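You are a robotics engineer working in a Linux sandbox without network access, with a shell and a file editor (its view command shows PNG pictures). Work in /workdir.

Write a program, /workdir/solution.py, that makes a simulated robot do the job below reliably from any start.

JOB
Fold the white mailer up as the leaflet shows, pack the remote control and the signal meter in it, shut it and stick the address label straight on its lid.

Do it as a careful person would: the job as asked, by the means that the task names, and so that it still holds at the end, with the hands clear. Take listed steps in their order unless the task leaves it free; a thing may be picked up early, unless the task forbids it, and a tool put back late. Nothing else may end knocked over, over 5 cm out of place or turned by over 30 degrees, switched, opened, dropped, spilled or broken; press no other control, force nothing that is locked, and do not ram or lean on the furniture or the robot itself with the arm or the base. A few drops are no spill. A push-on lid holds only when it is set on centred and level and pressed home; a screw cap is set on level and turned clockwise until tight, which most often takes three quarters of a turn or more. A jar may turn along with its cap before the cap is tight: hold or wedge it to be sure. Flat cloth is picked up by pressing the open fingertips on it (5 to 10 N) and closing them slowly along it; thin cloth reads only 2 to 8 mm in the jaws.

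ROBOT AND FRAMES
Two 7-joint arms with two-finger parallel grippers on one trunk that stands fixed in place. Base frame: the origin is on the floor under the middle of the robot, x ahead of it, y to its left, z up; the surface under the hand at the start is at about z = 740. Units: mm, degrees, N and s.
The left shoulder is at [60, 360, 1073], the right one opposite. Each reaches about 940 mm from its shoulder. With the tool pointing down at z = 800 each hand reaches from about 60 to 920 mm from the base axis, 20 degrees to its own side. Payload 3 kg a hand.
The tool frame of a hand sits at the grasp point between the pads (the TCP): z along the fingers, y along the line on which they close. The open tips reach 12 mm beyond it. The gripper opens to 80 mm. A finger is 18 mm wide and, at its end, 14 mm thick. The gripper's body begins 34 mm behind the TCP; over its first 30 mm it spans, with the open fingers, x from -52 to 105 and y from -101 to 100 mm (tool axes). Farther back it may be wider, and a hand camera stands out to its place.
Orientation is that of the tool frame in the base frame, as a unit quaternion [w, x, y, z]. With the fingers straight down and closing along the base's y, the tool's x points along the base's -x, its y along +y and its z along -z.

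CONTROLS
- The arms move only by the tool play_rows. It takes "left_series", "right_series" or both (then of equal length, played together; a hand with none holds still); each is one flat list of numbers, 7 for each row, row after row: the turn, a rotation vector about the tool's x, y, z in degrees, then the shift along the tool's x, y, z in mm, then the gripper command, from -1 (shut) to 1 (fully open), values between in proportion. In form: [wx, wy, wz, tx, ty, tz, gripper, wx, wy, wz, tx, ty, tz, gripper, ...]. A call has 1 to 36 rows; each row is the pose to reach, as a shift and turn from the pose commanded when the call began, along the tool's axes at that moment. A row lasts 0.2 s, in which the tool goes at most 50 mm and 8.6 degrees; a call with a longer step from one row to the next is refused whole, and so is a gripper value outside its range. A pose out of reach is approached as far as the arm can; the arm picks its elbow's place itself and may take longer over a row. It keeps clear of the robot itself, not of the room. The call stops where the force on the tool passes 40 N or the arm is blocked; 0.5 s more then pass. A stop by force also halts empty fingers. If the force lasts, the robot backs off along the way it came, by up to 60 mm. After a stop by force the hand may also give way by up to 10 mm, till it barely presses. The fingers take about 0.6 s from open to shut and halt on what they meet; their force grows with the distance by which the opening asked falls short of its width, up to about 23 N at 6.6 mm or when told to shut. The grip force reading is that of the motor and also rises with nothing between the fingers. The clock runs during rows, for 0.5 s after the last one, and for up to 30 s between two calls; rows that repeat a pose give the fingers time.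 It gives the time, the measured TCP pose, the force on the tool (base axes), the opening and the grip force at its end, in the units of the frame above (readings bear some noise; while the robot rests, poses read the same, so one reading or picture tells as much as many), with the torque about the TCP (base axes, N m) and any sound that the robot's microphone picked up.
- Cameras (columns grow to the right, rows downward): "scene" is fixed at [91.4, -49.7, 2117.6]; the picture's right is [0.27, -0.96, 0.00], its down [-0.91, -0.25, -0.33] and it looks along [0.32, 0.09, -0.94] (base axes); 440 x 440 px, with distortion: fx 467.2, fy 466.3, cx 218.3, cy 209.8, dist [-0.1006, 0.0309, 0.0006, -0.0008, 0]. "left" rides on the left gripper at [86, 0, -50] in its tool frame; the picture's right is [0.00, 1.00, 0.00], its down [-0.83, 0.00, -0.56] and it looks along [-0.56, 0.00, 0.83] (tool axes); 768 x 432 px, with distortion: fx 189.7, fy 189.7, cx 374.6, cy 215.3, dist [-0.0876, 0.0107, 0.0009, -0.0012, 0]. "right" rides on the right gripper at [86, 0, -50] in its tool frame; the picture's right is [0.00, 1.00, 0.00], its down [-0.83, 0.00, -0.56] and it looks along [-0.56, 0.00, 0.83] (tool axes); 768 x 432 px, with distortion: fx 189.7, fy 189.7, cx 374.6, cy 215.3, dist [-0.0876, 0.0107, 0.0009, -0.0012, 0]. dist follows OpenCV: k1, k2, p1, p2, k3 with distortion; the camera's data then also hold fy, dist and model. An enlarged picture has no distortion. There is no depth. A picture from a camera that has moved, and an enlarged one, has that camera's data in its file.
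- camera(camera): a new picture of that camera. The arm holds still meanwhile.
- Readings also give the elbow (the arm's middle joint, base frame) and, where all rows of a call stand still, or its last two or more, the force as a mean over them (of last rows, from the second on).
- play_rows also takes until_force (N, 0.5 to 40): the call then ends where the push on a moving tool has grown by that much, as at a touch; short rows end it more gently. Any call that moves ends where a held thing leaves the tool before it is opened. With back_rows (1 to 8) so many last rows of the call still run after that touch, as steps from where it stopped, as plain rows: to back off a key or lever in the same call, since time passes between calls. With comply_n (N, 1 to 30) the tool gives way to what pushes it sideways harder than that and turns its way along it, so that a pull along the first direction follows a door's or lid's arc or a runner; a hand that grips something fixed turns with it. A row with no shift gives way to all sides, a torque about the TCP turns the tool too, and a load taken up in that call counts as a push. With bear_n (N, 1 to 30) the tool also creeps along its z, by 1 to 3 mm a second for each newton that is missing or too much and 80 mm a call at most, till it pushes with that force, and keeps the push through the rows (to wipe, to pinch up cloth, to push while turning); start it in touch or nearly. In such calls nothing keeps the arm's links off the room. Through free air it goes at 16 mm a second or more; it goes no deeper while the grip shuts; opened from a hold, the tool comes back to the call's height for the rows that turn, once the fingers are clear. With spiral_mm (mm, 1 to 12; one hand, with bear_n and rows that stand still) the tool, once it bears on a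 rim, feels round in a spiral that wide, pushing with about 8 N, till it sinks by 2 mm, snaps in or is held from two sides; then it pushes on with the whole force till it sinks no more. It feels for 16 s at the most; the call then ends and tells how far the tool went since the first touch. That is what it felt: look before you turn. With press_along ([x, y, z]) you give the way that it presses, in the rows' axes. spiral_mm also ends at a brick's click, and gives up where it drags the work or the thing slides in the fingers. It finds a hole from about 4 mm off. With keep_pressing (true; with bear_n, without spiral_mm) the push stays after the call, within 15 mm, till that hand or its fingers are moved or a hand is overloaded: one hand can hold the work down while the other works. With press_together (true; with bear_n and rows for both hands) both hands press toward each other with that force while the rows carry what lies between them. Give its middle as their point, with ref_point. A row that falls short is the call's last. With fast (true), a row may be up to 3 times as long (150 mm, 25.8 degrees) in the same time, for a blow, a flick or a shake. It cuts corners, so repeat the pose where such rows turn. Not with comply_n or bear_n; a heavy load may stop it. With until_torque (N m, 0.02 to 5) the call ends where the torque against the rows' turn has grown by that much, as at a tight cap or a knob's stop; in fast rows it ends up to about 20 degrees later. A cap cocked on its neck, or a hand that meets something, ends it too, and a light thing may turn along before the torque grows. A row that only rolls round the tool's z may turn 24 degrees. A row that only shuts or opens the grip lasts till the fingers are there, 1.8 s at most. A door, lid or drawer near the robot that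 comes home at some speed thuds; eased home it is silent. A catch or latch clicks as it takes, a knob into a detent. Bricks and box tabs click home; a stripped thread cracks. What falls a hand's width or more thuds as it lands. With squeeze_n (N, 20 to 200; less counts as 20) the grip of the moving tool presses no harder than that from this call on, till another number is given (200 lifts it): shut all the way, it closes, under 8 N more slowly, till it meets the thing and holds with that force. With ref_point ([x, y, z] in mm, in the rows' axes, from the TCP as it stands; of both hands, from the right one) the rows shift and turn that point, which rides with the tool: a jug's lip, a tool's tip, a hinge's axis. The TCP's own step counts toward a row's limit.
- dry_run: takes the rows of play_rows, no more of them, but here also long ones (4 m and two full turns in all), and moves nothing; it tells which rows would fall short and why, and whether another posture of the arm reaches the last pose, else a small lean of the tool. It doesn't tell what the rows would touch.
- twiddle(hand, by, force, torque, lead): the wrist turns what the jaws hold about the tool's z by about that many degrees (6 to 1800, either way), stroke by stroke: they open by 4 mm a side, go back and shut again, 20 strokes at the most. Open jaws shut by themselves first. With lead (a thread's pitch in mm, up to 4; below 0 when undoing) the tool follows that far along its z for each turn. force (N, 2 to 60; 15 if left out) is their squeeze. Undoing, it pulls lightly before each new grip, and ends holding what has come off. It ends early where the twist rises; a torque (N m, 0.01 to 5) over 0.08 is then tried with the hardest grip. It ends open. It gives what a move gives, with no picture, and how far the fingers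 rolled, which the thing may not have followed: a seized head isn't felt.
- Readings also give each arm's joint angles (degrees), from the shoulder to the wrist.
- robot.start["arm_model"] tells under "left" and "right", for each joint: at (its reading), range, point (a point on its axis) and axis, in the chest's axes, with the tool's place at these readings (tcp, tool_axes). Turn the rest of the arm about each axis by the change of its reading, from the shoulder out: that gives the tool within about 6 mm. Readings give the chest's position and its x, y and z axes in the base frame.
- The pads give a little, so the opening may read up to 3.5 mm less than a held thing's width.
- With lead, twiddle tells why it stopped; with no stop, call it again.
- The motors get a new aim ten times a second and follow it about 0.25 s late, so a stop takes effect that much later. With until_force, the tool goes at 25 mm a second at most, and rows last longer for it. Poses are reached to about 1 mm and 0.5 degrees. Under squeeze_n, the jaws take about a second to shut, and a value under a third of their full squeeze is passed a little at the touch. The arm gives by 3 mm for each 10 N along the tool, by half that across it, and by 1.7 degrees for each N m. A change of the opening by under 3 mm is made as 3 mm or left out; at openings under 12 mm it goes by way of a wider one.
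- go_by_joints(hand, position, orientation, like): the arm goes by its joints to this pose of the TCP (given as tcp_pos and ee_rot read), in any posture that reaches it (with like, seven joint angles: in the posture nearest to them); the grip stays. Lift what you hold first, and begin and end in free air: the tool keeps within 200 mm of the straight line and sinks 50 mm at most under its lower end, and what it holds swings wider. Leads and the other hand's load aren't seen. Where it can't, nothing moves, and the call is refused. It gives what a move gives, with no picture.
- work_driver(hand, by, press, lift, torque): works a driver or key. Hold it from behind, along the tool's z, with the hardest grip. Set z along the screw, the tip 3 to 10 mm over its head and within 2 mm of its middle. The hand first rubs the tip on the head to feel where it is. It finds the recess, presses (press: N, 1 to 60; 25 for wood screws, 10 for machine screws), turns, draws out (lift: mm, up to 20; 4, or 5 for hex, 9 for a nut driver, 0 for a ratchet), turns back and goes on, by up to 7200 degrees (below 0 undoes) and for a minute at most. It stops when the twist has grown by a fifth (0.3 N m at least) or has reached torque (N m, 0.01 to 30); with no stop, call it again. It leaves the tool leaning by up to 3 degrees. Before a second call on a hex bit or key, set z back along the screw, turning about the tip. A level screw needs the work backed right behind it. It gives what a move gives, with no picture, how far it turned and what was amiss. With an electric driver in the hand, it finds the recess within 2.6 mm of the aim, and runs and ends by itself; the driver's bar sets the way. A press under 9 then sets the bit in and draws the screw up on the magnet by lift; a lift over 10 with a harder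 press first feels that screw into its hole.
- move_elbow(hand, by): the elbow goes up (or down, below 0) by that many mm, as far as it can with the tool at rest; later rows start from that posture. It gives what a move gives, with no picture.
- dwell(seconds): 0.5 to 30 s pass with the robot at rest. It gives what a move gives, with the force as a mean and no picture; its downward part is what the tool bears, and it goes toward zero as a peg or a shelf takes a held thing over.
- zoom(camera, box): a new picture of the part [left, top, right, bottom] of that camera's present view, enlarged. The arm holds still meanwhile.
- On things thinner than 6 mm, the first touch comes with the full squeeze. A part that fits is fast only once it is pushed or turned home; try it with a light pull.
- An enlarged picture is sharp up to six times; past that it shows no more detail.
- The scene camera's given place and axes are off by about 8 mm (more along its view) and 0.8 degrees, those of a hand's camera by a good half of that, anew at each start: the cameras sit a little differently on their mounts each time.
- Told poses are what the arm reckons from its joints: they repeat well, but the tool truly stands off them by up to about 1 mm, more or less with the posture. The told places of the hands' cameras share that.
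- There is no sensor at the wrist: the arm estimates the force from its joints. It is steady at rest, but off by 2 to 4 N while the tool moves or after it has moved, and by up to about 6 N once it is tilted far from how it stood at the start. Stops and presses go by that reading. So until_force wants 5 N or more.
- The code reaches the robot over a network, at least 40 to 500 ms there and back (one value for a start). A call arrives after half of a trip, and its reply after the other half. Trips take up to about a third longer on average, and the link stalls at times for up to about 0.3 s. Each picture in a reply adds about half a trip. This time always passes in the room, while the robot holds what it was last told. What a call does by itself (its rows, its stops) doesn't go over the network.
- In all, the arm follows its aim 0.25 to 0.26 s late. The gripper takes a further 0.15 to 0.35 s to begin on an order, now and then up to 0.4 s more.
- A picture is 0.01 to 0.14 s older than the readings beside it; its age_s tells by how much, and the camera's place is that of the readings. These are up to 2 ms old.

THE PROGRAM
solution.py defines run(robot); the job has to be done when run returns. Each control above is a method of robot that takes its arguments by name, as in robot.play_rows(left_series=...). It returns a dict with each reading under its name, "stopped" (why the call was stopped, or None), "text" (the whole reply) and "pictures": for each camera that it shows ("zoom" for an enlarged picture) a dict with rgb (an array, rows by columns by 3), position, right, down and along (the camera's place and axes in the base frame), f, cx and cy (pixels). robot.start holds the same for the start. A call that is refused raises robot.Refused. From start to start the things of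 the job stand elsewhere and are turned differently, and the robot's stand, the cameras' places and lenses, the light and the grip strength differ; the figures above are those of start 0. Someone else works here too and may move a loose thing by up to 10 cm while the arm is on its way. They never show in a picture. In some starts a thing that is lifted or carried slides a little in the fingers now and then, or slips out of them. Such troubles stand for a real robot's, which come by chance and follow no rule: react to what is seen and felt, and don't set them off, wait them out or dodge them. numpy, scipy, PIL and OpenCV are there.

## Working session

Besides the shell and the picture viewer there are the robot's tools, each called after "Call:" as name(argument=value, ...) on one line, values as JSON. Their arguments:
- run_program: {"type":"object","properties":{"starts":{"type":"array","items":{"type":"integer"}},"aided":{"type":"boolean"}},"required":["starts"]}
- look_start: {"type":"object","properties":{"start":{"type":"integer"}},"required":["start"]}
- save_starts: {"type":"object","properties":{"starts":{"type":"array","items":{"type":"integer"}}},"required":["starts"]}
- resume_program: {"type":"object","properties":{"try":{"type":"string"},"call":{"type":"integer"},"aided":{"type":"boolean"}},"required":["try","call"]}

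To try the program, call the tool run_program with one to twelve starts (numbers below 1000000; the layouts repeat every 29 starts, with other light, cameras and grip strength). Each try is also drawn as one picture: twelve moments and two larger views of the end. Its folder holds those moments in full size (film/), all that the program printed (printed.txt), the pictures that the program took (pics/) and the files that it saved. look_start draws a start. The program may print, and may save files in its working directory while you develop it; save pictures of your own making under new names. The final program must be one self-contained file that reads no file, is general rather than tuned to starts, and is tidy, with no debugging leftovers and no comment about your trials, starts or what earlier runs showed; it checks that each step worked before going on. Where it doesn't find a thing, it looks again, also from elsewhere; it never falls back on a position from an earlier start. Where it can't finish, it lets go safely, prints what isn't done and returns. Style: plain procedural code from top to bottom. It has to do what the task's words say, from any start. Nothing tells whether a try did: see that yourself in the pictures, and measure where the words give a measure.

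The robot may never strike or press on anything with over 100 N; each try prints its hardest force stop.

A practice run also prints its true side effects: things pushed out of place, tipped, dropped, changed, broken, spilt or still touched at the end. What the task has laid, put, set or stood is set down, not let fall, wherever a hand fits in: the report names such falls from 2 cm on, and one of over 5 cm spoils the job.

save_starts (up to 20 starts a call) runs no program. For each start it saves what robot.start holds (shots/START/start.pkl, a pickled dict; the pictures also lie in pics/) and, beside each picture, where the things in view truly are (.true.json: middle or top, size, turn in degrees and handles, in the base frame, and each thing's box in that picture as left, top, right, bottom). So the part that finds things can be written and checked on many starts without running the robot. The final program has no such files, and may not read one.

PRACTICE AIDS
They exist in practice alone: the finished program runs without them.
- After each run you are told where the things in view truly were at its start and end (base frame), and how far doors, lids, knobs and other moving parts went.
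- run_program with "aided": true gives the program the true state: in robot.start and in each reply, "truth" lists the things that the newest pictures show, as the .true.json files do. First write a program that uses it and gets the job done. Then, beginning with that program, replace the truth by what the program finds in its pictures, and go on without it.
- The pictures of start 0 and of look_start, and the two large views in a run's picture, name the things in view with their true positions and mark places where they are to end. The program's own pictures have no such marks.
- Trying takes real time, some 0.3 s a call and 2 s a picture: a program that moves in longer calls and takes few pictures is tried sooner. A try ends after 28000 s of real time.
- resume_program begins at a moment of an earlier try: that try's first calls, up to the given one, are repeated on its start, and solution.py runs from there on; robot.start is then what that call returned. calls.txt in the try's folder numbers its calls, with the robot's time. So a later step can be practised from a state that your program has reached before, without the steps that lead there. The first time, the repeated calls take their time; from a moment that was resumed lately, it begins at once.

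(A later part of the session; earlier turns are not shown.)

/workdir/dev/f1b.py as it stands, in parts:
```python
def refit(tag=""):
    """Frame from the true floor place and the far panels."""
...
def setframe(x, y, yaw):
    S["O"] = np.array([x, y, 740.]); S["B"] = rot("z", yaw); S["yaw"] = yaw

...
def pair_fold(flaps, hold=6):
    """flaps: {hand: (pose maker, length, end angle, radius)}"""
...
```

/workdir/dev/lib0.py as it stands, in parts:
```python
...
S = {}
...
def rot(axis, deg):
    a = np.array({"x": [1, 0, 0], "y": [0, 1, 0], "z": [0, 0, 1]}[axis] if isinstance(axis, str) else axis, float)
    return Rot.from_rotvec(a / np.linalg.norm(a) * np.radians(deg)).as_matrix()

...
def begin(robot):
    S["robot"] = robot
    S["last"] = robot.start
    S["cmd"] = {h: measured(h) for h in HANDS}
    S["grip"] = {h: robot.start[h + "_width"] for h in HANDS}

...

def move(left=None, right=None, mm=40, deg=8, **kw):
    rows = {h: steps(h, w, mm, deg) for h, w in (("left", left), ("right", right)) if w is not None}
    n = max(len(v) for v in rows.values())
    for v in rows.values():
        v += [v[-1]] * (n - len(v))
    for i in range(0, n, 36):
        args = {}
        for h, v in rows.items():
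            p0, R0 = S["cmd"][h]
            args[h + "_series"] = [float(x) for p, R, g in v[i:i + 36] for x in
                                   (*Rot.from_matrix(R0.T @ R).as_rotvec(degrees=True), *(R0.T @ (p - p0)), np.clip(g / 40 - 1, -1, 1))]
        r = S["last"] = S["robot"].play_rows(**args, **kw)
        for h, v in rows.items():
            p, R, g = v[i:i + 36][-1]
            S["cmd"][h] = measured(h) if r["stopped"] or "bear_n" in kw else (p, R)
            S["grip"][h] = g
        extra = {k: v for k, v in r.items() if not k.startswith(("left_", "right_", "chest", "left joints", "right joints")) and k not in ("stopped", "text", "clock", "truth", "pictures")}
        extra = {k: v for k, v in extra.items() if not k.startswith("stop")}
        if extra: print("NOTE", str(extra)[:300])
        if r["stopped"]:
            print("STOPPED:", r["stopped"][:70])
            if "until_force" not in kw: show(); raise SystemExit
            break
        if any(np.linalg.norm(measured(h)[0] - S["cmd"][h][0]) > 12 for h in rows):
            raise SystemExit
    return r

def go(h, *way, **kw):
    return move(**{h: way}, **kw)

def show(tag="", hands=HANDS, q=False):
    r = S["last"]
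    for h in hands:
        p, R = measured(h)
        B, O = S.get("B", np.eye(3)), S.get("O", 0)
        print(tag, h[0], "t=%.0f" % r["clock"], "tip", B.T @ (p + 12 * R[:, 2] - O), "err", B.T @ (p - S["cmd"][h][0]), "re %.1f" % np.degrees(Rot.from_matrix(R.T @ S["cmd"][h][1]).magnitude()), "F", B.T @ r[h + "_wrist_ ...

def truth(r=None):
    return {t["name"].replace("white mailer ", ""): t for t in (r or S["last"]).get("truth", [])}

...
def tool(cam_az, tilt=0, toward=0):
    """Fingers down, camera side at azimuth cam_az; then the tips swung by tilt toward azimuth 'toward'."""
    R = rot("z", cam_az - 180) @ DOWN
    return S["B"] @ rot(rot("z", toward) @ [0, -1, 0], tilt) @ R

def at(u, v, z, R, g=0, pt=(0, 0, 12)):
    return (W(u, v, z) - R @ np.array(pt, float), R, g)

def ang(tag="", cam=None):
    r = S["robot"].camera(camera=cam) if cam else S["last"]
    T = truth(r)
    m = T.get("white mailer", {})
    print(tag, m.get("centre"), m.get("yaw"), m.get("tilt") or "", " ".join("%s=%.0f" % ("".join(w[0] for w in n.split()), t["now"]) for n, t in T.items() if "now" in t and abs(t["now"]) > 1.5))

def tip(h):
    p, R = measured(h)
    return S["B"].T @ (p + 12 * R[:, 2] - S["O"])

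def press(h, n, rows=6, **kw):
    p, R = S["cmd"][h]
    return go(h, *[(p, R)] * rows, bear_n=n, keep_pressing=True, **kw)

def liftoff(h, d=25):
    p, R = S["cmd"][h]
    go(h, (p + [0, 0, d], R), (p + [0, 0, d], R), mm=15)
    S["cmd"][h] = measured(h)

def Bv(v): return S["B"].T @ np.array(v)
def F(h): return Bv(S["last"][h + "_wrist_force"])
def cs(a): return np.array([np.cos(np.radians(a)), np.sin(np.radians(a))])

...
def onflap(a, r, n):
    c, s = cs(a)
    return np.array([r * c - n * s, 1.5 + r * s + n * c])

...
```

```bash
cd /workdir; cat > dev/m1.py <<'EOF'

def leaning(cam_az, lean):
    return tool(cam_az, lean, cam_az + 180)

def low(u, v, z, R, w, y=0):
    """Pose that puts the fingertips' lowest point (at y along the closing line) on (u, v, z)."""
    x = 6 * np.clip(-R[2, 0] * 20, -1, 1)
    return at(u, v, z + 3, R, w, (x, y, 9))

def flapper(hu, hv, az, cam_az, lean=0):
    R = leaning(cam_az, lean); e = cs(az)
    sy = -np.sign((S["B"].T @ R[:, 1])[:2] @ e)
    return lambda s, z, w=0: low(hu + e[0] * s, hv + e[1] * s, z, R, w, sy * (w / 2 + 13))

def hold(h, u, v, R, against=(0, 0), w=80, n=30, z=3):
    go(h, low(u, v, z + 12, R, w)); go(h, low(u, v, z - 1, R, w), mm=5)
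    down = [float(x) for x in -R[2]]
    press(h, n, press_along=down); f = F(h)
    p, R1 = S["cmd"][h]
    q = p + S["B"] @ np.r_[(f[:2] - against) / 3, 0]
    go(h, (q, R1), (q, R1), (q, R1), bear_n=n, keep_pressing=True, press_along=down)
    print("hold", f, F(h), tip(h))

def first_lift(h, pl, L, az, top=50):
    out = S["B"] @ np.r_[cs(az), 0]
    push = lambda: np.dot(S["last"][h + "_wrist_force"], out)
    go(h, pl(L + 9, 70), pl(L + 9, 8)); go(h, pl(L + 7, 0.3), pl(L + 3, 0.3), mm=7); f0 = push(); print("z", F(h))
    ov = 3
    go(h, pl(L - ov, 0.3), mm=3); f1 = push() - f0
    ov += np.clip((11 - f1) / 2.5, -2, 4); print("push %.1f ov %.1f" % (f1, ov))
    go(h, *[pl(*onflap(a, L - ov, -1.2)) for a in range(0, top + 1, 5)], mm=9); print("F", F(h)); ang("lifted")
    go(h, pl(*onflap(top, L + 6, -1.2)), pl(L + 8, 0.6 * L), pl(L + 8, 2), mm=12); ang("rest")

def sweep(h, pl, L, top, r, hold_s=6):
    path = []
    for k in np.linspace(0, 1, 29):
        a = 11 + 79 * min(1, k / 0.6) + (top - 90) * max(0, (k - 0.6) / 0.4)
        if a <= 90: p = onflap(a, L - 3, -1.5) - [0, min(L - 3 - r, 8 + (L - 11 - r) * max(0, a - 45) / 45)]
        else: p = onflap(a, r, -1.5)
        path.append(pl(*p, float(np.clip((a - 40) * 1.2, 0, 80))))
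    go(h, *path, mm=12); S["last"] = S["robot"].dwell(seconds=hold_s); print("F", F(h)); ang("held")
    go(h, *path[::-1][:12:2], pl(28, r, 80), pl(28, 90, 80), mm=20); ang("rest")

def ends():
    RL, RR = leaning(180, 22), leaning(0, 22)
    move(left=[low(-150, 0, 100, RL, 0), low(-24, -133, 70, RL, 0)], right=[low(150, 0, 100, RR, 80), low(24, 30, 40, RR, 80)])
    hold("right", 24, 30, RR, (0, 5))
    pl = flapper(-24, -51.5, -90, 180, 22)
    first_lift("left", pl, 59, -90)
    liftoff("right", 20); hold("right", 24, 125, RR, (0, 5))
    sweep("left", pl, 59, 150, 44)
    liftoff("right", 30)
    move(left=[low(-24, -100, 110, RL, 80), low(-24, 90, 110, RL, 80), low(-24, 90, 40, RL, 80)], right=[low(24, 285, 70, RR, 0)]); refit("")
    hold("left", -24, 90, RL, (0, -5))
    pl = flapper(24, 210.1, 90, 0, 22)
    first_lift("right", pl, 52.4, 90)
    sweep("right", pl, 52.4, 115, 38)
    liftoff("left", 90); refit("")
    move(left=[at(-180, 170, 110, tool(-90), 0)], right=[at(180, 170, 110, tool(-90), 0)])
    pair_fold({"left": (flapper(-84.5, 170, 180, -90), 48.5, 152, 27), "right": (flapper(84.5, 170, 0, -90), 48.5, 152, 27)})
EOF
cat > dev/t.py <<'EOF'

def run(robot):
    begin(robot); refit(); ends()
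EOF
cat dev/lib0.py dev/f1b.py dev/m1.py dev/t.py > solution.py
```

```text
(no output)
```

Call:
resume_program(try="029_start1", call=10, aided=true)

```text
start 1: the program ran to its end; ended at 56 s after 19 calls; force stops 0; side effects: none; picture: runs/031_start1/film.png
truly, at the start (base frame, mm): white mailer middle [376.0, -50.0, 741.0], turned -88.0 degrees; remote control middle [443.0, 286.0, 748.0], turned -112.0 degrees; white mailer inside top [380.0, -50.0, 743.0], turned -88.0 degrees; signal meter middle [667.0, 296.0, 748.0], turned -174.0 degrees; address label middle [560.0, -399.0, 815.0], turned -82.0 degrees; label feeder middle [601.0, -393.0, 777.0], turned -82.0 degrees; white mailer right lid wing middle [540.0, -151.0, 741.0], turned to 0.0 degrees (shut 90.0, open 0.0); white mailer right back ear middle [459.0, -162.0, 741.0], turned to 0.0 degrees (shut 90.0, open 0.0); leaflet middle [790.0, -65.0, 873.0], turned -85.0 degrees; white mailer right inner wall middle [381.0, -240.0, 741.0], turned to -0.0 degrees (shut 90.0, open 0.0); white mailer right wall top middle [380.0, -208.0, 741.0], turned to -0.0 degrees (shut 90.0, open 0.0); white mailer left lid wing middle [534.0, 61.0, 741.0], turned to 0.0 degrees (shut 90.0, open 0.0); white mailer right outer wall middle [380.0, -175.0, 741.0], turned to -0.0 degrees (shut 90.0, open 0.0); white mailer tuck flap middle [612.0, -43.0, 741.0], turned to -0.0 degrees (shut 90.0, open 0.0); white mailer lid middle [537.0, -45.0, 741.0], turned to -0.0 degrees (shut 90.0, open 0.0); white mailer left back ear middle [453.0, 67.0, 741.0], turned to 0.0 degrees (shut 90.0, open 0.0)
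truly, at the end (base frame, mm): white mailer middle [333.0, -21.0, 742.0], turned -90.0 degrees; remote control middle [443.0, 286.0, 748.0], turned -112.0 degrees; white mailer inside top [337.0, -21.0, 743.0], turned -90.0 degrees; signal meter middle [667.0, 296.0, 748.0], turned -174.0 degrees; address label middle [560.0, -399.0, 815.0], turned -82.0 degrees; white mailer lid middle [494.0, -20.0, 742.0], turned to 0.0 degrees (shut 90.0, open 0.0); white mailer back wall middle [415.0, -21.0, 742.0], turned to -0.0 degrees (shut 90.0, open 0.0); white mailer right lid wing middle [495.0, -126.0, 742.0], turned to 0.1 degrees (shut 90.0, open 0.0); white mailer front wall middle [280.0, -22.0, 771.0], turned to 85.7 degrees (shut 90.0, open 0.0); white mailer right back ear middle [414.0, -136.0, 742.0], turned to 0.0 degrees (shut 90.0, open 0.0); white mailer tuck flap middle [570.0, -20.0, 742.0], turned to 0.0 degrees (shut 90.0, open 0.0); white mailer left lid wing middle [493.0, 86.0, 742.0], turned to 0.1 degrees (shut 90.0, open 0.0); white mailer left front ear middle [275.0, 93.0, 769.0], turned to -9.0 degrees (shut 90.0, open 0.0); white mailer left back ear middle [412.0, 94.0, 742.0], turned to 0.0 degrees (shut 90.0, open 0.0); white mailer right outer wall middle [334.0, -147.0, 742.0], turned to -0.0 degrees (shut 90.0, open 0.0); white mailer right front ear middle [277.0, -137.0, 769.0], turned to -9.0 degrees (shut 90.0, open 0.0)
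truly, parts that move: white mailer right lid wing turns from 90 (shut) to 0 (open) degrees: 0 at the start, 0 to 0.1 on the way, 0.1 at the end; white mailer right back ear turns from 90 (shut) to 0 (open) degrees: 0 at the start, 0 to 0 on the way, 0 at the end; white mailer right inner wall turns from 90 (shut) to 0 (open) degrees: -0 at the start, -0 to -0 on the way, 0 at the end; white mailer right wall top turns from 90 (shut) to 0 (open) degrees: -0 at the start, -0 to -0 on the way, 0 at the end; white mailer left lid wing turns from 90 (shut) to 0 (open) degrees: 0 at the start, 0 to 0.1 on the way, 0.1 at the end; white mailer right outer wall turns from 90 (shut) to 0 (open) degrees: -0 at the start, -0 to -0 on the way, -0 at the end; white mailer tuck flap turns from 90 (shut) to 0 (open) degrees: -0 at the start, -0 to -0 on the way, 0 at the end; white mailer lid turns from 90 (shut) to 0 (open) degrees: -0 at the start, -0 to -0 on the way, 0 at the end
 [337.0, -20.0, 742.0] -90.0  
hold [ 1.4 -5.7 30.8] [-0.3  1.5 28.8] [16.8 29.4  6.2]
z [ 0.1 -0.2  0.6]
push 9.4 ov 3.6
F [  0.  -10.1   3.9]
lifted [337.0, -21.0, 741.0] -90.0  fw=48
rest [337.0, -21.0, 741.0] -90.0  fw=19
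hold [ 2.1 -9.1 29.3] [-0.1  2.8 28.7] [ 17.4 125.4   6.3]
F [ -1.9 -10.3   6.6]
held [335.0, -21.0, 741.0] -90.0  fw=147 lfe=-23 rfe=-23
rest [335.0, -21.0, 742.0] -90.0  fw=86 lfe=-9 rfe=-9
```

```bash
cd /workdir; tail -4 runs/031_start1/calls.txt; tail -5 runs/031_start1/printed.txt; ls runs/031_start1 runs/031_start1/film
```

```text
26 45.1 s play_rows
27 51.7 s dwell
28 54.6 s play_rows
29 55.8 s play_rows
rest [337.0, -21.0, 741.0] -90.0  fw=19
hold [ 2.1 -9.1 29.3] [-0.1  2.8 28.7] [ 17.4 125.4   6.3]
F [ -1.9 -10.3   6.6]
held [335.0, -21.0, 741.0] -90.0  fw=147 lfe=-23 rfe=-23
rest [335.0, -21.0, 742.0] -90.0  fw=86 lfe=-9 rfe=-9
runs/031_start1:
calls.txt
film
film.png
printed.txt
solution.py

runs/031_start1/film:
00_0s.png
01_7s.png
02_13s.png
03_13s.png
04_18s.png
05_24s.png
06_30s.png
07_35s.png
08_45s.png
09_45s.png
10_52s.png
11_56s.png
```

View /workdir/runs/031_start1/film.png

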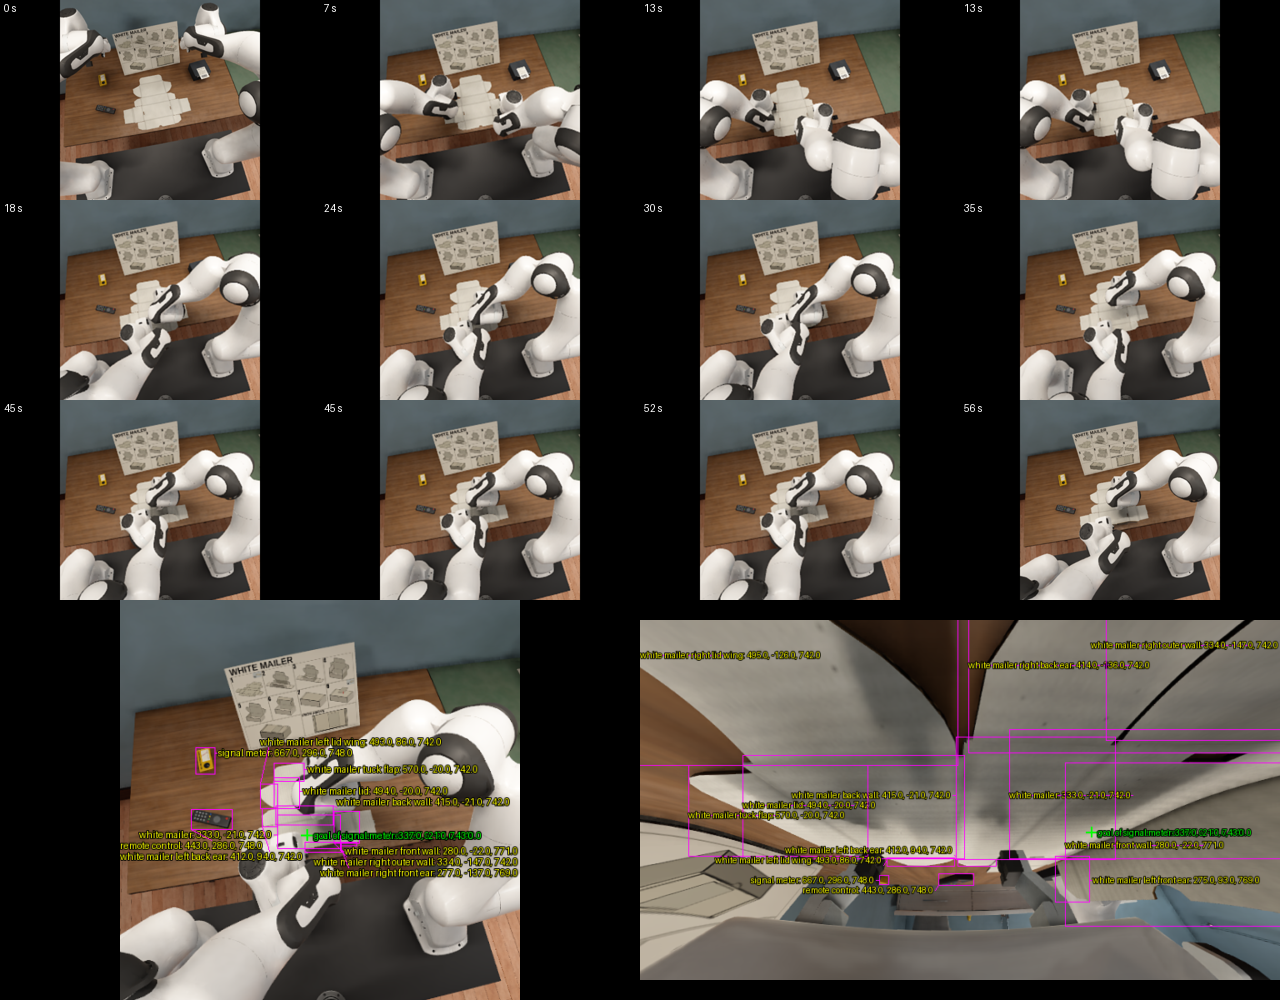

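```bash
cd /workdir; python - <<'EOF'
s=open('dev/lib0.py').read()
s=s.replace("def move(left=None, right=None, mm=40, deg=8, **kw):","def move(left=None, right=None, mm=40, deg=8, tol=12, **kw):")
s=s.replace("> 12 for h in rows):\n            raise SystemExit","> tol for h in rows):\n            show('OFF', q=True); raise SystemExit")
s=s.replace("go(h, (p + [0, 0, d], R), (p + [0, 0, d], R), mm=15)","go(h, (p + [0, 0, d], R), (p + [0, 0, d], R), mm=15, tol=99)")
open('dev/lib0.py','w').write(s)
s=open('dev/m1.py').read()
s=s.replace('''    liftoff("right", 30)
    move(left=[low(-24, -100''','''    liftoff("right", 30)

def tuck_and_wings():
    RL, RR = leaning(180, 22), leaning(0, 22)
    move(left=[low(-24, -100''')
open('dev/m1.py','w').write(s)
EOF
cat > dev/m2.py <<'EOF'

def pinch(hv, hz, a, r, u, w, cam=0, lean=0):
    """Hand astride a panel that leaves the line (hv, hz) at the angle a from +v; the tip r from that line."""
    c, s = cs(a)
    R = S["B"] @ rot("x", a - 90) @ S["B"].T @ leaning(cam, lean)
    return at(u, hv + r * c, hz + r * s, R, w)

def zfold():
    def far(th, be, ga, w=0, r=18):
        p = np.array([51.5, 1.5]) + 59 * cs(th) + 99.6 * cs(th + be)
        return pinch(*p, th + be + ga, r, 10, w)
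    RH = leaning(270, 20)
    move(left=[low(-20, -10, 130, leaning(270, 0), 80), low(0, -20, 70, RH, 80)], right=[far(0, 0, 66, 40, 110), far(0, 0, 66, 40, 70)])
    hold("left", 0, -20, RH); ang()
    go("right", far(0, 0, 66, 40)); go("right", *[far(0, 0, 66)] * 4); show("pinched", ["right"]); ang()
    for way in ([(a, 0, 66 - 0.5 * a) for a in range(0, 66, 5)], [(50, -3, 40), (35, -8, 48), (22, -16, 58)], [(30, -28, 62), (45, -45, 62), (65, -62, 60), (90, -75, 55)], [(115, -85, 50), (142, -90, 45)]):
        go("right", *[far(*w) for w in way], mm=10); print(F("left"), F("right")); ang(way[-1])
    S["last"] = S["robot"].dwell(seconds=6); ang("held")
    go("right", far(115, -70, 50), far(84, -50, 60), mm=12); print(F("left"), F("right")); ang("back")
    go("right", *[far(84, -50, 60, 30)] * 3, far(84, -50, 60, 30, 80)); liftoff("left", 30); refit("free")
EOF
cat > dev/t.py <<'EOF'

def run(robot):
    begin(robot); refit(); tuck_and_wings(); zfold()
EOF
cat dev/lib0.py dev/f1b.py dev/m1.py dev/m2.py dev/t.py > solution.py
```

```text
(no output)
```

Call:
resume_program(try="031_start1", call=29, aided=true)

```text
start 1: the program ran to its end; ended at 140 s after 32 calls; force stops 1, the hardest at 40 N; side effects: mailer is still touched; mailer flap is still touched; picture: runs/032_start1/film.png
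truly, at the start (base frame, mm): white mailer middle [376.0, -50.0, 741.0], turned -88.0 degrees; remote control middle [443.0, 286.0, 748.0], turned -112.0 degrees; white mailer inside top [380.0, -50.0, 743.0], turned -88.0 degrees; signal meter middle [667.0, 296.0, 748.0], turned -174.0 degrees; address label middle [560.0, -399.0, 815.0], turned -82.0 degrees; label feeder middle [601.0, -393.0, 777.0], turned -82.0 degrees; white mailer right lid wing middle [540.0, -151.0, 741.0], turned to 0.0 degrees (shut 90.0, open 0.0); white mailer right back ear middle [459.0, -162.0, 741.0], turned to 0.0 degrees (shut 90.0, open 0.0); leaflet middle [790.0, -65.0, 873.0], turned -85.0 degrees; white mailer right inner wall middle [381.0, -240.0, 741.0], turned to -0.0 degrees (shut 90.0, open 0.0); white mailer right wall top middle [380.0, -208.0, 741.0], turned to -0.0 degrees (shut 90.0, open 0.0); white mailer left lid wing middle [534.0, 61.0, 741.0], turned to 0.0 degrees (shut 90.0, open 0.0); white mailer right outer wall middle [380.0, -175.0, 741.0], turned to -0.0 degrees (shut 90.0, open 0.0); white mailer tuck flap middle [612.0, -43.0, 741.0], turned to -0.0 degrees (shut 90.0, open 0.0); white mailer lid middle [537.0, -45.0, 741.0], turned to -0.0 degrees (shut 90.0, open 0.0); white mailer left back ear middle [453.0, 67.0, 741.0], turned to 0.0 degrees (shut 90.0, open 0.0)
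truly, at the end (base frame, mm): white mailer middle [329.0, -26.0, 742.0], turned -90.0 degrees; remote control middle [443.0, 286.0, 748.0], turned -112.0 degrees; white mailer inside top [333.0, -26.0, 743.0], turned -90.0 degrees; signal meter middle [667.0, 296.0, 748.0], turned -174.0 degrees; white mailer tuck flap middle [545.0, -24.0, 807.0], turned to 49.6 degrees (shut 90.0, open 0.0); white mailer front wall middle [275.0, -26.0, 771.0], turned to 85.4 degrees (shut 90.0, open 0.0); white mailer lid middle [485.0, -25.0, 771.0], turned to -2.3 degrees (shut 90.0, open 0.0); white mailer back wall middle [409.0, -25.0, 750.0], turned to 16.7 degrees (shut 90.0, open 0.0); white mailer right lid wing middle [481.0, -109.0, 792.0], turned to 89.7 degrees (shut 90.0, open 0.0); white mailer left lid wing middle [480.0, 60.0, 792.0], turned to 87.9 degrees (shut 90.0, open 0.0); white mailer right front ear middle [272.0, -141.0, 769.0], turned to -8.9 degrees (shut 90.0, open 0.0); white mailer left front ear middle [271.0, 89.0, 769.0], turned to -8.9 degrees (shut 90.0, open 0.0); white mailer right outer wall middle [330.0, -151.0, 742.0], turned to 0.3 degrees (shut 90.0, open 0.0); white mailer left outer wall middle [328.0, 100.0, 742.0], turned to 0.1 degrees (shut 90.0, open 0.0); white mailer right back ear middle [408.0, -140.0, 750.0], turned to 0.3 degrees (shut 90.0, open 0.0); white mailer left back ear middle [407.0, 90.0, 750.0], turned to 0.1 degrees (shut 90.0, open 0.0)
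truly, parts that move: white mailer right lid wing turns from 90 (shut) to 0 (open) degrees: 0 at the start, 0 to 153 on the way, 89.7 at the end; white mailer right back ear turns from 90 (shut) to 0 (open) degrees: 0 at the start, 0 to 0.3 on the way, 0.3 at the end; white mailer right inner wall turns from 90 (shut) to 0 (open) degrees: -0 at the start, -0 to -0 on the way, 0 at the end; white mailer right wall top turns from 90 (shut) to 0 (open) degrees: -0 at the start, -0 to -0 on the way, 0 at the end; white mailer left lid wing turns from 90 (shut) to 0 (open) degrees: 0 at the start, 0 to 149.8 on the way, 87.9 at the end; white mailer right outer wall turns from 90 (shut) to 0 (open) degrees: -0 at the start, -0 to 0.3 on the way, 0.3 at the end; white mailer tuck flap turns from 90 (shut) to 0 (open) degrees: -0 at the start, -0 to 113.9 on the way, 49.6 at the end; white mailer lid turns from 90 (shut) to 0 (open) degrees: -0 at the start, -2.3 to 8.4 on the way, -2.3 at the end
 [333.0, -21.0, 742.0] -90.0  fw=86 lfe=-9 rfe=-9
 [333.0, -21.0, 742.0] -90.0  fw=86
hold [-0.9 -5.7 29.2] [-0.9 -6.2 31.9] [-17.3  89.9   6.1]
z [-0.7  1.2  1.3]
push 9.0 ov 3.8
F [-0.1  8.4  1. ]
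lifted [333.0, -21.0, 741.0] -90.0  tf=47 fw=86
rest [333.0, -21.0, 742.0] -90.0  tf=19 fw=86
F [-1.6  5.  -1.2]
held [333.0, -21.0, 742.0] -90.0  tf=114 fw=86
rest [333.0, -21.0, 742.0] -90.0  tf=66 fw=86
 [333.0, -21.0, 742.0] -90.0  tf=66 fw=86 lfe=-9
F [-11.4  -0.6   1.1] [10.4 -1.8  1.9]
F [-9.1 -0.5  7.5] [ 8.7 -3.4  4.9]
lifted [333.0, -21.0, 742.0] -90.0  rlw=43 llw=43 tf=66
rest [333.0, -22.0, 742.0] -90.0  rlw=17 llw=17 tf=66
F [-0.3 -0.9  2.1] [ 1.  -0.6  1.6]
held [331.0, -25.0, 742.0] -89.0  rlw=153 llw=150 tf=66
rest [330.0, -25.0, 742.0] -90.0  rlw=90 llw=88 tf=66
hold [-8.8  0.7 31.7] [-1.8  0.2 29.5] [  0.6 -12.9   5.8]
 [330.0, -26.0, 741.0] -90.0  fw=86 tf=66 rfe=-9 lfe=-9 rlw=90 llw=88
pinched r t=128 tip [ 10.1 217.8  18.8] err [0.1 0.3 0.9] re 0.4 F [-1.1  0.7  0. ] w 2.8 
 [330.0, -26.0, 741.0] -90.0  tf=66 fw=86 rlw=90 llw=88 rfe=-9 lfe=-9
[-1.9  0.3 29.3] [ 0.3 -0.1 -2.9]
(65, 0, 33.5) [330.0, -26.0, 741.0] -90.0  tf=31 fw=86 l=8 bw=60 rlw=90 llw=88 rfe=-9 lfe=-9
[-1.9  0.5 29.3] [-0.3  2.9  0. ]
(22, -16, 58) [330.0, -26.0, 741.0] -90.0  tf=53 fw=86 l=-2 bw=14 rlw=90 llw=88 rfe=-9 lfe=-9
STOPPED: stopped in row 4 (left hand): the force on the tool passed its limit a
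 l t=140 tip [  1.  -13.2   6.2] err [ 0.4 -0.3  0.4] re 0.2 F [-1.  -0.8  2.6] w 79.9 
 r t=140 tip [ 10.5 211.2  60. ] err [0. 0. 0.] re 0.0 F [-0.1 -1.6  0.2] w 2.8
```

```bash
cd /workdir; cat runs/032_start1/calls.txt | tail -14 | tr '\n' ';'; cat > dev/m2.py <<'EOF'

def pinch(hv, hz, a, r, u, w, cam=0, lean=0):
    """Hand astride a panel that leaves the line (hv, hz) at the angle a from +v; the tip r from that line."""
    c, s = cs(a)
    R = S["B"] @ rot("x", a - 90) @ S["B"].T @ leaning(cam, lean)
    return at(u, hv + r * c, hz + r * s, R, w)

def zfold():
    def far(th, lid, tuck, w=0, r=18):
        p = np.array([51.5, 1.5]) + 59 * cs(th) + 99.6 * cs(lid)
        return pinch(*p, tuck, r, 35, w, 0, 18)
    RH = leaning(270, 20)
    move(left=[low(-20, -10, 130, leaning(270, 0), 80), low(-20, -22, 70, RH, 80)], right=[far(0, 0, 66, 40, 110), far(0, 0, 66, 40, 70)])
    hold("left", -20, -22, RH, n=27); ang()
    go("right", far(0, 0, 66, 40)); go("right", *[far(0, 0, 66)] * 4); show("pinched", ["right"])
    for way in ([(a, a + a / 7, 66 + 0.7 * a) for a in range(0, 66, 5)], [(a, a, 62 + 0.6 * a) for a in range(55, 10, -10)] + [(9, -4, 62)], [(15, -8, 62), (30, -14, 60), (45, -17, 58), (65, -10, 58), (90, 5, 62)], [(115, 25, 75), (130, 38, 85), (144, 52, 95)]):
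        go("right", *[far(*w) for w in way], mm=10); print(F("left"), F("right")); ang(way[-1])
    S["last"] = S["robot"].dwell(seconds=6); ang("held")
    go("right", far(115, 45, 95), far(84, 38, 98), mm=12); print(F("left"), F("right")); ang("back")
    go("right", *[far(84, 38, 98, 40)] * 3, far(84, 38, 98, 40, 80)); liftoff("left", 30); refit("free")
EOF
cat > dev/t.py <<'EOF'

def run(robot):
    begin(robot); refit(); zfold()
EOF
cat dev/lib0.py dev/f1b.py dev/m1.py dev/m2.py dev/t.py > solution.py
```

```text
48 99.9 s play_rows;49 107.6 s play_rows;50 114.2 s dwell;51 117.1 s play_rows;52 120.3 s play_rows;53 121.4 s play_rows;54 122.6 s play_rows;55 124.3 s play_rows;56 125.5 s play_rows;57 126.7 s play_rows;58 128.4 s play_rows;59 134.4 s play_rows;60 138.6 s play_rows;61 139.9 s play_rows;
```

Call:
resume_program(try="032_start1", call=51, aided=true)

```text
start 1: the program ran to its end; ended at 141 s after 10 calls; force stops 1, the hardest at 59 N; side effects: mailer is still touched; mailer flap is still touched; picture: runs/033_start1/film.png
truly, at the start (base frame, mm): white mailer middle [376.0, -50.0, 741.0], turned -88.0 degrees; remote control middle [443.0, 286.0, 748.0], turned -112.0 degrees; white mailer inside top [380.0, -50.0, 743.0], turned -88.0 degrees; signal meter middle [667.0, 296.0, 748.0], turned -174.0 degrees; address label middle [560.0, -399.0, 815.0], turned -82.0 degrees; label feeder middle [601.0, -393.0, 777.0], turned -82.0 degrees; white mailer right lid wing middle [540.0, -151.0, 741.0], turned to 0.0 degrees (shut 90.0, open 0.0); white mailer right back ear middle [459.0, -162.0, 741.0], turned to 0.0 degrees (shut 90.0, open 0.0); leaflet middle [790.0, -65.0, 873.0], turned -85.0 degrees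; white mailer right inner wall middle [381.0, -240.0, 741.0], turned to -0.0 degrees (shut 90.0, open 0.0); white mailer right wall top middle [380.0, -208.0, 741.0], turned to -0.0 degrees (shut 90.0, open 0.0); white mailer left lid wing middle [534.0, 61.0, 741.0], turned to 0.0 degrees (shut 90.0, open 0.0); white mailer right outer wall middle [380.0, -175.0, 741.0], turned to -0.0 degrees (shut 90.0, open 0.0); white mailer tuck flap middle [612.0, -43.0, 741.0], turned to -0.0 degrees (shut 90.0, open 0.0); white mailer lid middle [537.0, -45.0, 741.0], turned to -0.0 degrees (shut 90.0, open 0.0); white mailer left back ear middle [453.0, 67.0, 741.0], turned to 0.0 degrees (shut 90.0, open 0.0)
truly, at the end (base frame, mm): white mailer middle [318.0, -25.0, 742.0], turned -90.0 degrees; remote control middle [443.0, 286.0, 748.0], turned -112.0 degrees; signal meter middle [667.0, 296.0, 748.0], turned -174.0 degrees; address label middle [560.0, -399.0, 815.0], turned -82.0 degrees; white mailer tuck flap middle [541.0, -25.0, 778.0], turned to 54.7 degrees (shut 90.0, open 0.0); white mailer front wall middle [264.0, -25.0, 771.0], turned to 84.5 degrees (shut 90.0, open 0.0); white mailer right lid wing middle [476.0, -110.0, 773.0], turned to 89.7 degrees (shut 90.0, open 0.0); white mailer lid middle [478.0, -25.0, 752.0], turned to -2.8 degrees (shut 90.0, open 0.0); white mailer back wall middle [399.0, -25.0, 745.0], turned to 6.8 degrees (shut 90.0, open 0.0); white mailer left outer wall middle [318.0, 101.0, 742.0], turned to 0.4 degrees (shut 90.0, open 0.0); white mailer left front ear middle [261.0, 90.0, 769.0], turned to -8.9 degrees (shut 90.0, open 0.0); white mailer left back ear middle [398.0, 90.0, 745.0], turned to 0.1 degrees (shut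 90.0, open 0.0); white mailer left lid wing middle [477.0, 60.0, 773.0], turned to 87.9 degrees (shut 90.0, open 0.0); white mailer left wall top middle [318.0, 134.0, 742.0], turned to -0.1 degrees (shut 90.0, open 0.0); white mailer right front ear middle [260.0, -139.0, 769.0], turned to -8.9 degrees (shut 90.0, open 0.0); white mailer right outer wall middle [318.0, -150.0, 742.0], turned to 0.2 degrees (shut 90.0, open 0.0)
truly, parts that move: white mailer right lid wing turns from 90 (shut) to 0 (open) degrees: 0 at the start, 0 to 153 on the way, 89.7 at the end; white mailer right back ear turns from 90 (shut) to 0 (open) degrees: 0 at the start, 0 to 0.3 on the way, 0.3 at the end; white mailer right inner wall turns from 90 (shut) to 0 (open) degrees: -0 at the start, -0 to -0 on the way, 0 at the end; white mailer right wall top turns from 90 (shut) to 0 (open) degrees: -0 at the start, -0 to -0 on the way, 0 at the end; white mailer left lid wing turns from 90 (shut) to 0 (open) degrees: 0 at the start, 0 to 149.8 on the way, 87.9 at the end; white mailer right outer wall turns from 90 (shut) to 0 (open) degrees: -0 at the start, -0 to 0.3 on the way, 0.2 at the end; white mailer tuck flap turns from 90 (shut) to 0 (open) degrees: -0 at the start, -0 to 113.9 on the way, 54.7 at the end; white mailer lid turns from 90 (shut) to 0 (open) degrees: -0 at the start, -3.2 to 7.4 on the way, -2.8 at the end
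 [330.0, -25.0, 742.0] -90.0  rlw=90 llw=88 tf=66
hold [-4.3 -0.3 26.2] [ 0.2  1.9 28.2] [-19.1 -14.3   5.8]
 [330.0, -25.0, 741.0] -90.0  fw=85 tf=66 lfe=-9 rlw=90 rfe=-9
pinched r t=128 tip [ 35.2 217.7  17.3] err [ 0.2  0.3 -0.7] re 0.1 F [ 0.2 -1.8  0.2] w 2.8 
[-3.   2.  28.7] [ 4.6 -1.  -5.6]
(65, 74.28571428571429, 111.5) [331.0, -25.0, 742.0] -89.0  tf=37 fw=85 l=7 bw=66 rlw=90 lfe=-9 rfe=-9 llw=88
[-2.2  0.6 26.3] [-0.4  1.2  0.8]
(9, -4, 62) [330.0, -25.0, 741.0] -90.0  tf=62 fw=85 rlw=90 l=-3 bw=3 lfe=-9 llw=88 rfe=-9
STOPPED: stopped in row 5 (left hand): the force on the tool passed its limit a
 l t=141 tip [-18.7 -14.6   6.2] err [ 0.4 -0.3  0.4] re 0.5 F [ 2.7  7.8 11. ] w 79.7 
 r t=141 tip [ 37.2 205.7  30. ] err [0. 0. 0.] re 0.0 F [-2.2 -6.7 -0.9] w 2.8
```

```bash
cd /workdir; cat runs/033_start1/calls.txt | tail -10 | tr '\n' ';'; cat > dev/t.py <<'EOF'

def run(robot):
    begin(robot); setframe(330.5, -25, -90)
    S["grip"]["right"] = 0
    def far(th, lid, tuck, w=0, r=18):
        p = np.array([51.5, 1.5]) + 59 * cs(th) + 99.6 * cs(lid)
        return pinch(*p, tuck, r, 35, w, 0, 18)
    for way in [(65, 72, 90), (65, 70, 70), (65, 68, 55), (65, 66, 40), (60, 58, 25), (55, 48, 15), (48, 38, 10), (42, 28, 15)]:
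        go("right", far(*way), far(*way), mm=10, deg=4); print(way, F("right"), Bv(S["last"]["right_wrist_torque"]) * 10, end=""); ang()
EOF
cat dev/lib0.py dev/f1b.py dev/m1.py dev/m2.py dev/t.py > solution.py
```

```text
52 120.3 s play_rows;53 121.3 s play_rows;54 122.5 s play_rows;55 124.2 s play_rows;56 125.4 s play_rows;57 126.4 s play_rows;58 128.1 s play_rows;59 134.3 s play_rows;60 139.7 s play_rows;61 141.2 s play_rows;
```

Call:
resume_program(try="033_start1", call=59, aided=true)

```text
start 1: the program ran to its end; ended at 147 s after 8 calls; force stops 0; side effects: mailer is still touched; mailer flap is still touched; picture: runs/034_start1/film.png
truly, at the start (base frame, mm): white mailer middle [376.0, -50.0, 741.0], turned -88.0 degrees; remote control middle [443.0, 286.0, 748.0], turned -112.0 degrees; white mailer inside top [380.0, -50.0, 743.0], turned -88.0 degrees; signal meter middle [667.0, 296.0, 748.0], turned -174.0 degrees; address label middle [560.0, -399.0, 815.0], turned -82.0 degrees; label feeder middle [601.0, -393.0, 777.0], turned -82.0 degrees; white mailer right lid wing middle [540.0, -151.0, 741.0], turned to 0.0 degrees (shut 90.0, open 0.0); white mailer right back ear middle [459.0, -162.0, 741.0], turned to 0.0 degrees (shut 90.0, open 0.0); leaflet middle [790.0, -65.0, 873.0], turned -85.0 degrees; white mailer right inner wall middle [381.0, -240.0, 741.0], turned to -0.0 degrees (shut 90.0, open 0.0); white mailer right wall top middle [380.0, -208.0, 741.0], turned to -0.0 degrees (shut 90.0, open 0.0); white mailer left lid wing middle [534.0, 61.0, 741.0], turned to 0.0 degrees (shut 90.0, open 0.0); white mailer right outer wall middle [380.0, -175.0, 741.0], turned to -0.0 degrees (shut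 90.0, open 0.0); white mailer tuck flap middle [612.0, -43.0, 741.0], turned to -0.0 degrees (shut 90.0, open 0.0); white mailer lid middle [537.0, -45.0, 741.0], turned to -0.0 degrees (shut 90.0, open 0.0); white mailer left back ear middle [453.0, 67.0, 741.0], turned to 0.0 degrees (shut 90.0, open 0.0)
truly, at the end (base frame, mm): white mailer middle [330.0, -26.0, 741.0], turned -90.0 degrees; remote control middle [443.0, 286.0, 748.0], turned -112.0 degrees; signal meter middle [667.0, 296.0, 748.0], turned -174.0 degrees; white mailer tuck flap middle [540.0, -26.0, 835.0], turned to -18.2 degrees (shut 90.0, open 0.0); white mailer front wall middle [276.0, -26.0, 771.0], turned to 84.6 degrees (shut 90.0, open 0.0); white mailer lid middle [473.0, -26.0, 801.0], turned to 0.6 degrees (shut 90.0, open 0.0); white mailer right lid wing middle [462.0, -110.0, 819.0], turned to 89.7 degrees (shut 90.0, open 0.0); white mailer back wall middle [407.0, -26.0, 757.0], turned to 32.6 degrees (shut 90.0, open 0.0); white mailer left outer wall middle [330.0, 100.0, 742.0], turned to 0.1 degrees (shut 90.0, open 0.0); white mailer left back ear middle [405.0, 89.0, 757.0], turned to 0.1 degrees (shut 90.0, open 0.0); white mailer right front ear middle [273.0, -141.0, 769.0], turned to -8.9 degrees (shut 90.0, open 0.0); white mailer left wall top middle [330.0, 132.0, 742.0], turned to 0.0 degrees (shut 90.0, open 0.0); white mailer right outer wall middle [330.0, -151.0, 742.0], turned to 0.3 degrees (shut 90.0, open 0.0); white mailer left lid wing middle [461.0, 59.0, 819.0], turned to 87.9 degrees (shut 90.0, open 0.0); white mailer right back ear middle [405.0, -141.0, 757.0], turned to 0.3 degrees (shut 90.0, open 0.0); white mailer left inner wall middle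 [330.0, 164.0, 742.0], turned to -0.0 degrees (shut 90.0, open 0.0)
truly, parts that move: white mailer right lid wing turns from 90 (shut) to 0 (open) degrees: 0 at the start, 0 to 89.8 on the way, 89.7 at the end; white mailer right back ear turns from 90 (shut) to 0 (open) degrees: 0 at the start, 0 to 0.3 on the way, 0.3 at the end; white mailer right inner wall turns from 90 (shut) to 0 (open) degrees: -0 at the start, -0 to -0 on the way, 0 at the end; white mailer right wall top turns from 90 (shut) to 0 (open) degrees: -0 at the start, -0 to -0 on the way, 0 at the end; white mailer left lid wing turns from 90 (shut) to 0 (open) degrees: 0 at the start, 0 to 87.9 on the way, 87.9 at the end; white mailer right outer wall turns from 90 (shut) to 0 (open) degrees: -0 at the start, -0 to 0.3 on the way, 0.3 at the end; white mailer tuck flap turns from 90 (shut) to 0 (open) degrees: -0 at the start, -35.7 to 65.9 on the way, -18.2 at the end; white mailer lid turns from 90 (shut) to 0 (open) degrees: -0 at the start, -0 to 7.4 on the way, 0.6 at the end
(65, 72, 90) [-1.8 -0.6 -1.6] [ 2.  -6.7  1.7] [330.0, -26.0, 741.0] -90.0  tf=19 fw=85 bw=66 l=6 rlw=90 lfe=-9 rfe=-9 llw=88
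(65, 70, 70) [-0.1 -1.3 -0.8] [2.1 0.4 1.8] [330.0, -26.0, 741.0] -90.0  fw=85 bw=64 l=6 rlw=90 lfe=-9 rfe=-9 llw=88
(65, 68, 55) [-0.6 -0.8 -2. ] [1.4 0.6 2.1] [330.0, -26.0, 741.0] -90.0  tf=-13 fw=85 bw=64 l=5 rlw=90 lfe=-9 rfe=-9
(65, 66, 40) [ 0.2 -1.2 -1. ] [2.2 0.4 2.1] [330.0, -26.0, 741.0] -90.0  tf=-26 fw=85 l=4 bw=63 rlw=90 lfe=-9 rfe=-9
(60, 58, 25) [-0.4 -0.8 -2.4] [-0.2 -0.2  5.3] [330.0, -26.0, 741.0] -90.0  tf=-34 fw=85 l=3 bw=57 rlw=90 lfe=-9 rfe=-9
(55, 48, 15) [-0.5 -1.   0. ] [ 0.5 -1.1  4.6] [330.0, -26.0, 741.0] -90.0  tf=-36 fw=85 l=2 bw=49 rlw=90 lfe=-9 rfe=-9
NOTE {'the right wrist leant on something, up to 6 N': ''}
(48, 38, 10) [-1.  -0.2  1.2] [ 0.9 -0.   3.7] [330.0, -26.0, 741.0] -90.0  tf=-31 fw=85 rlw=90 bw=40 lfe=-9 rfe=-9
(42, 28, 15) [0.  0.3 1.6] [-1.6  0.3  3.6] [330.0, -26.0, 741.0] -90.0  tf=-18 fw=85 rlw=90 bw=33 lfe=-9 rfe=-9
```

```bash
cd /workdir; cat > dev/t.py <<'EOF'

def run(robot):
    begin(robot); setframe(330.5, -25, -90)
    S["grip"]["right"] = 0
    def far(th, lid, tuck, w=0, r=18):
        p = np.array([51.5, 1.5]) + 59 * cs(th) + 99.6 * cs(lid)
        return pinch(*p, tuck, r, 35, w, 0, 18)
    def pr(tag):
        T = truth(); print(tag, [(n, T[n]["now"]) for n in ("back wall", "lid", "tuck flap") if n in T], F("right"))
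    pr("bottom")
    go("right", *[far(9, -4, 62, 70)] * 4); pr("open")
    go("right", far(9, -4, 75, 70, 60), far(9, -4, 90, 70, 140), mm=10); pr("free")
    S["last"] = robot.dwell(seconds=3); pr("later")
EOF
cat dev/lib0.py dev/f1b.py dev/m1.py dev/m2.py dev/t.py > solution.py
```

```text
(no output)
```

Call:
resume_program(try="033_start1", call=60, aided=true)

```text
start 1: the program ran to its end; ended at 141 s after 1 calls; force stops 1, the hardest at 51 N; side effects: mailer is still touched; mailer flap is still touched; picture: runs/035_start1/film.png
truly, at the start (base frame, mm): white mailer middle [376.0, -50.0, 741.0], turned -88.0 degrees; remote control middle [443.0, 286.0, 748.0], turned -112.0 degrees; white mailer inside top [380.0, -50.0, 743.0], turned -88.0 degrees; signal meter middle [667.0, 296.0, 748.0], turned -174.0 degrees; address label middle [560.0, -399.0, 815.0], turned -82.0 degrees; label feeder middle [601.0, -393.0, 777.0], turned -82.0 degrees; white mailer right lid wing middle [540.0, -151.0, 741.0], turned to 0.0 degrees (shut 90.0, open 0.0); white mailer right back ear middle [459.0, -162.0, 741.0], turned to 0.0 degrees (shut 90.0, open 0.0); leaflet middle [790.0, -65.0, 873.0], turned -85.0 degrees; white mailer right inner wall middle [381.0, -240.0, 741.0], turned to -0.0 degrees (shut 90.0, open 0.0); white mailer right wall top middle [380.0, -208.0, 741.0], turned to -0.0 degrees (shut 90.0, open 0.0); white mailer left lid wing middle [534.0, 61.0, 741.0], turned to 0.0 degrees (shut 90.0, open 0.0); white mailer right outer wall middle [380.0, -175.0, 741.0], turned to -0.0 degrees (shut 90.0, open 0.0); white mailer tuck flap middle [612.0, -43.0, 741.0], turned to -0.0 degrees (shut 90.0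, open 0.0); white mailer lid middle [537.0, -45.0, 741.0], turned to -0.0 degrees (shut 90.0, open 0.0); white mailer left back ear middle [453.0, 67.0, 741.0], turned to 0.0 degrees (shut 90.0, open 0.0)
truly, at the end (base frame, mm): white mailer middle [330.0, -25.0, 741.0], turned -90.0 degrees; remote control middle [443.0, 286.0, 748.0], turned -112.0 degrees; signal meter middle [667.0, 296.0, 748.0], turned -174.0 degrees; white mailer tuck flap middle [549.0, -24.0, 775.0], turned to 67.2 degrees (shut 90.0, open 0.0); white mailer front wall middle [275.0, -25.0, 771.0], turned to 84.5 degrees (shut 90.0, open 0.0); white mailer lid middle [490.0, -24.0, 749.0], turned to -2.7 degrees (shut 90.0, open 0.0); white mailer right lid wing middle [490.0, -109.0, 770.0], turned to 89.7 degrees (shut 90.0, open 0.0); white mailer back wall middle [411.0, -25.0, 744.0], turned to 4.9 degrees (shut 90.0, open 0.0); white mailer left front ear middle [272.0, 90.0, 769.0], turned to -8.9 degrees (shut 90.0, open 0.0); white mailer left outer wall middle [329.0, 101.0, 742.0], turned to 0.1 degrees (shut 90.0, open 0.0); white mailer left lid wing middle [489.0, 61.0, 770.0], turned to 87.9 degrees (shut 90.0, open 0.0); white mailer left back ear middle [409.0, 90.0, 744.0], turned to 0.1 degrees (shut 90.0, open 0.0); white mailer right front ear middle [272.0, -140.0, 769.0], turned to -8.9 degrees (shut 90.0, open 0.0); white mailer left wall top middle [329.0, 133.0, 742.0], turned to 0.0 degrees (shut 90.0, open 0.0); white mailer right outer wall middle [330.0, -150.0, 742.0], turned to 0.2 degrees (shut 90.0, open 0.0); white mailer right back ear middle [410.0, -140.0, 744.0], turned to 0.3 degrees (shut 90.0, open 0.0)
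truly, parts that move: white mailer right lid wing turns from 90 (shut) to 0 (open) degrees: 0 at the start, 0 to 89.7 on the way, 89.7 at the end; white mailer right back ear turns from 90 (shut) to 0 (open) degrees: 0 at the start, 0 to 0.3 on the way, 0.3 at the end; white mailer right inner wall turns from 90 (shut) to 0 (open) degrees: -0 at the start, -0 to -0 on the way, -0 at the end; white mailer right wall top turns from 90 (shut) to 0 (open) degrees: -0 at the start, -0 to -0 on the way, -0 at the end; white mailer left lid wing turns from 90 (shut) to 0 (open) degrees: 0 at the start, 0 to 87.9 on the way, 87.9 at the end; white mailer right outer wall turns from 90 (shut) to 0 (open) degrees: -0 at the start, -0 to 0.3 on the way, 0.2 at the end; white mailer tuck flap turns from 90 (shut) to 0 (open) degrees: -0 at the start, -0 to 67.2 on the way, 67.2 at the end; white mailer lid turns from 90 (shut) to 0 (open) degrees: -0 at the start, -3.2 to 7.4 on the way, -2.7 at the end
bottom [('back wall', 2.9), ('lid', -3.2), ('tuck flap', 62.2)] [-0.4  1.2  0.8]
STOPPED: stopped in row 4 (right hand): the force on the tool passed its limit 
 l t=141 tip [-18.7 -13.9   6.2] err [-0.1  0.7  0.2] re 0.1 F [-0.4  0.5  4.8] w 80.0 
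 r t=141 tip [ 34.6 211.5  24.1] err [0. 0. 0.] re 0.0 F [ 0.9 -0.   0.4] w 56.3
```

```bash
cd /workdir; cat > dev/t.py <<'EOF'

def run(robot):
    begin(robot); setframe(330.5, -25, -90)
    def pr(tag):
        T = truth(); print(tag, [(n, T[n]["now"]) for n in ("back wall", "lid", "tuck flap") if n in T], F("right"))
    p, R = S["cmd"]["right"]
    for d in (10, 25, 50, 80, 120):
        go("right", (p + [0, 0, d], R, 56), mm=10); pr(d)
    S["last"] = robot.dwell(seconds=3); pr("later")
EOF
cat dev/lib0.py dev/f1b.py dev/m1.py dev/m2.py dev/t.py > solution.py
```

```text
(no output)
```

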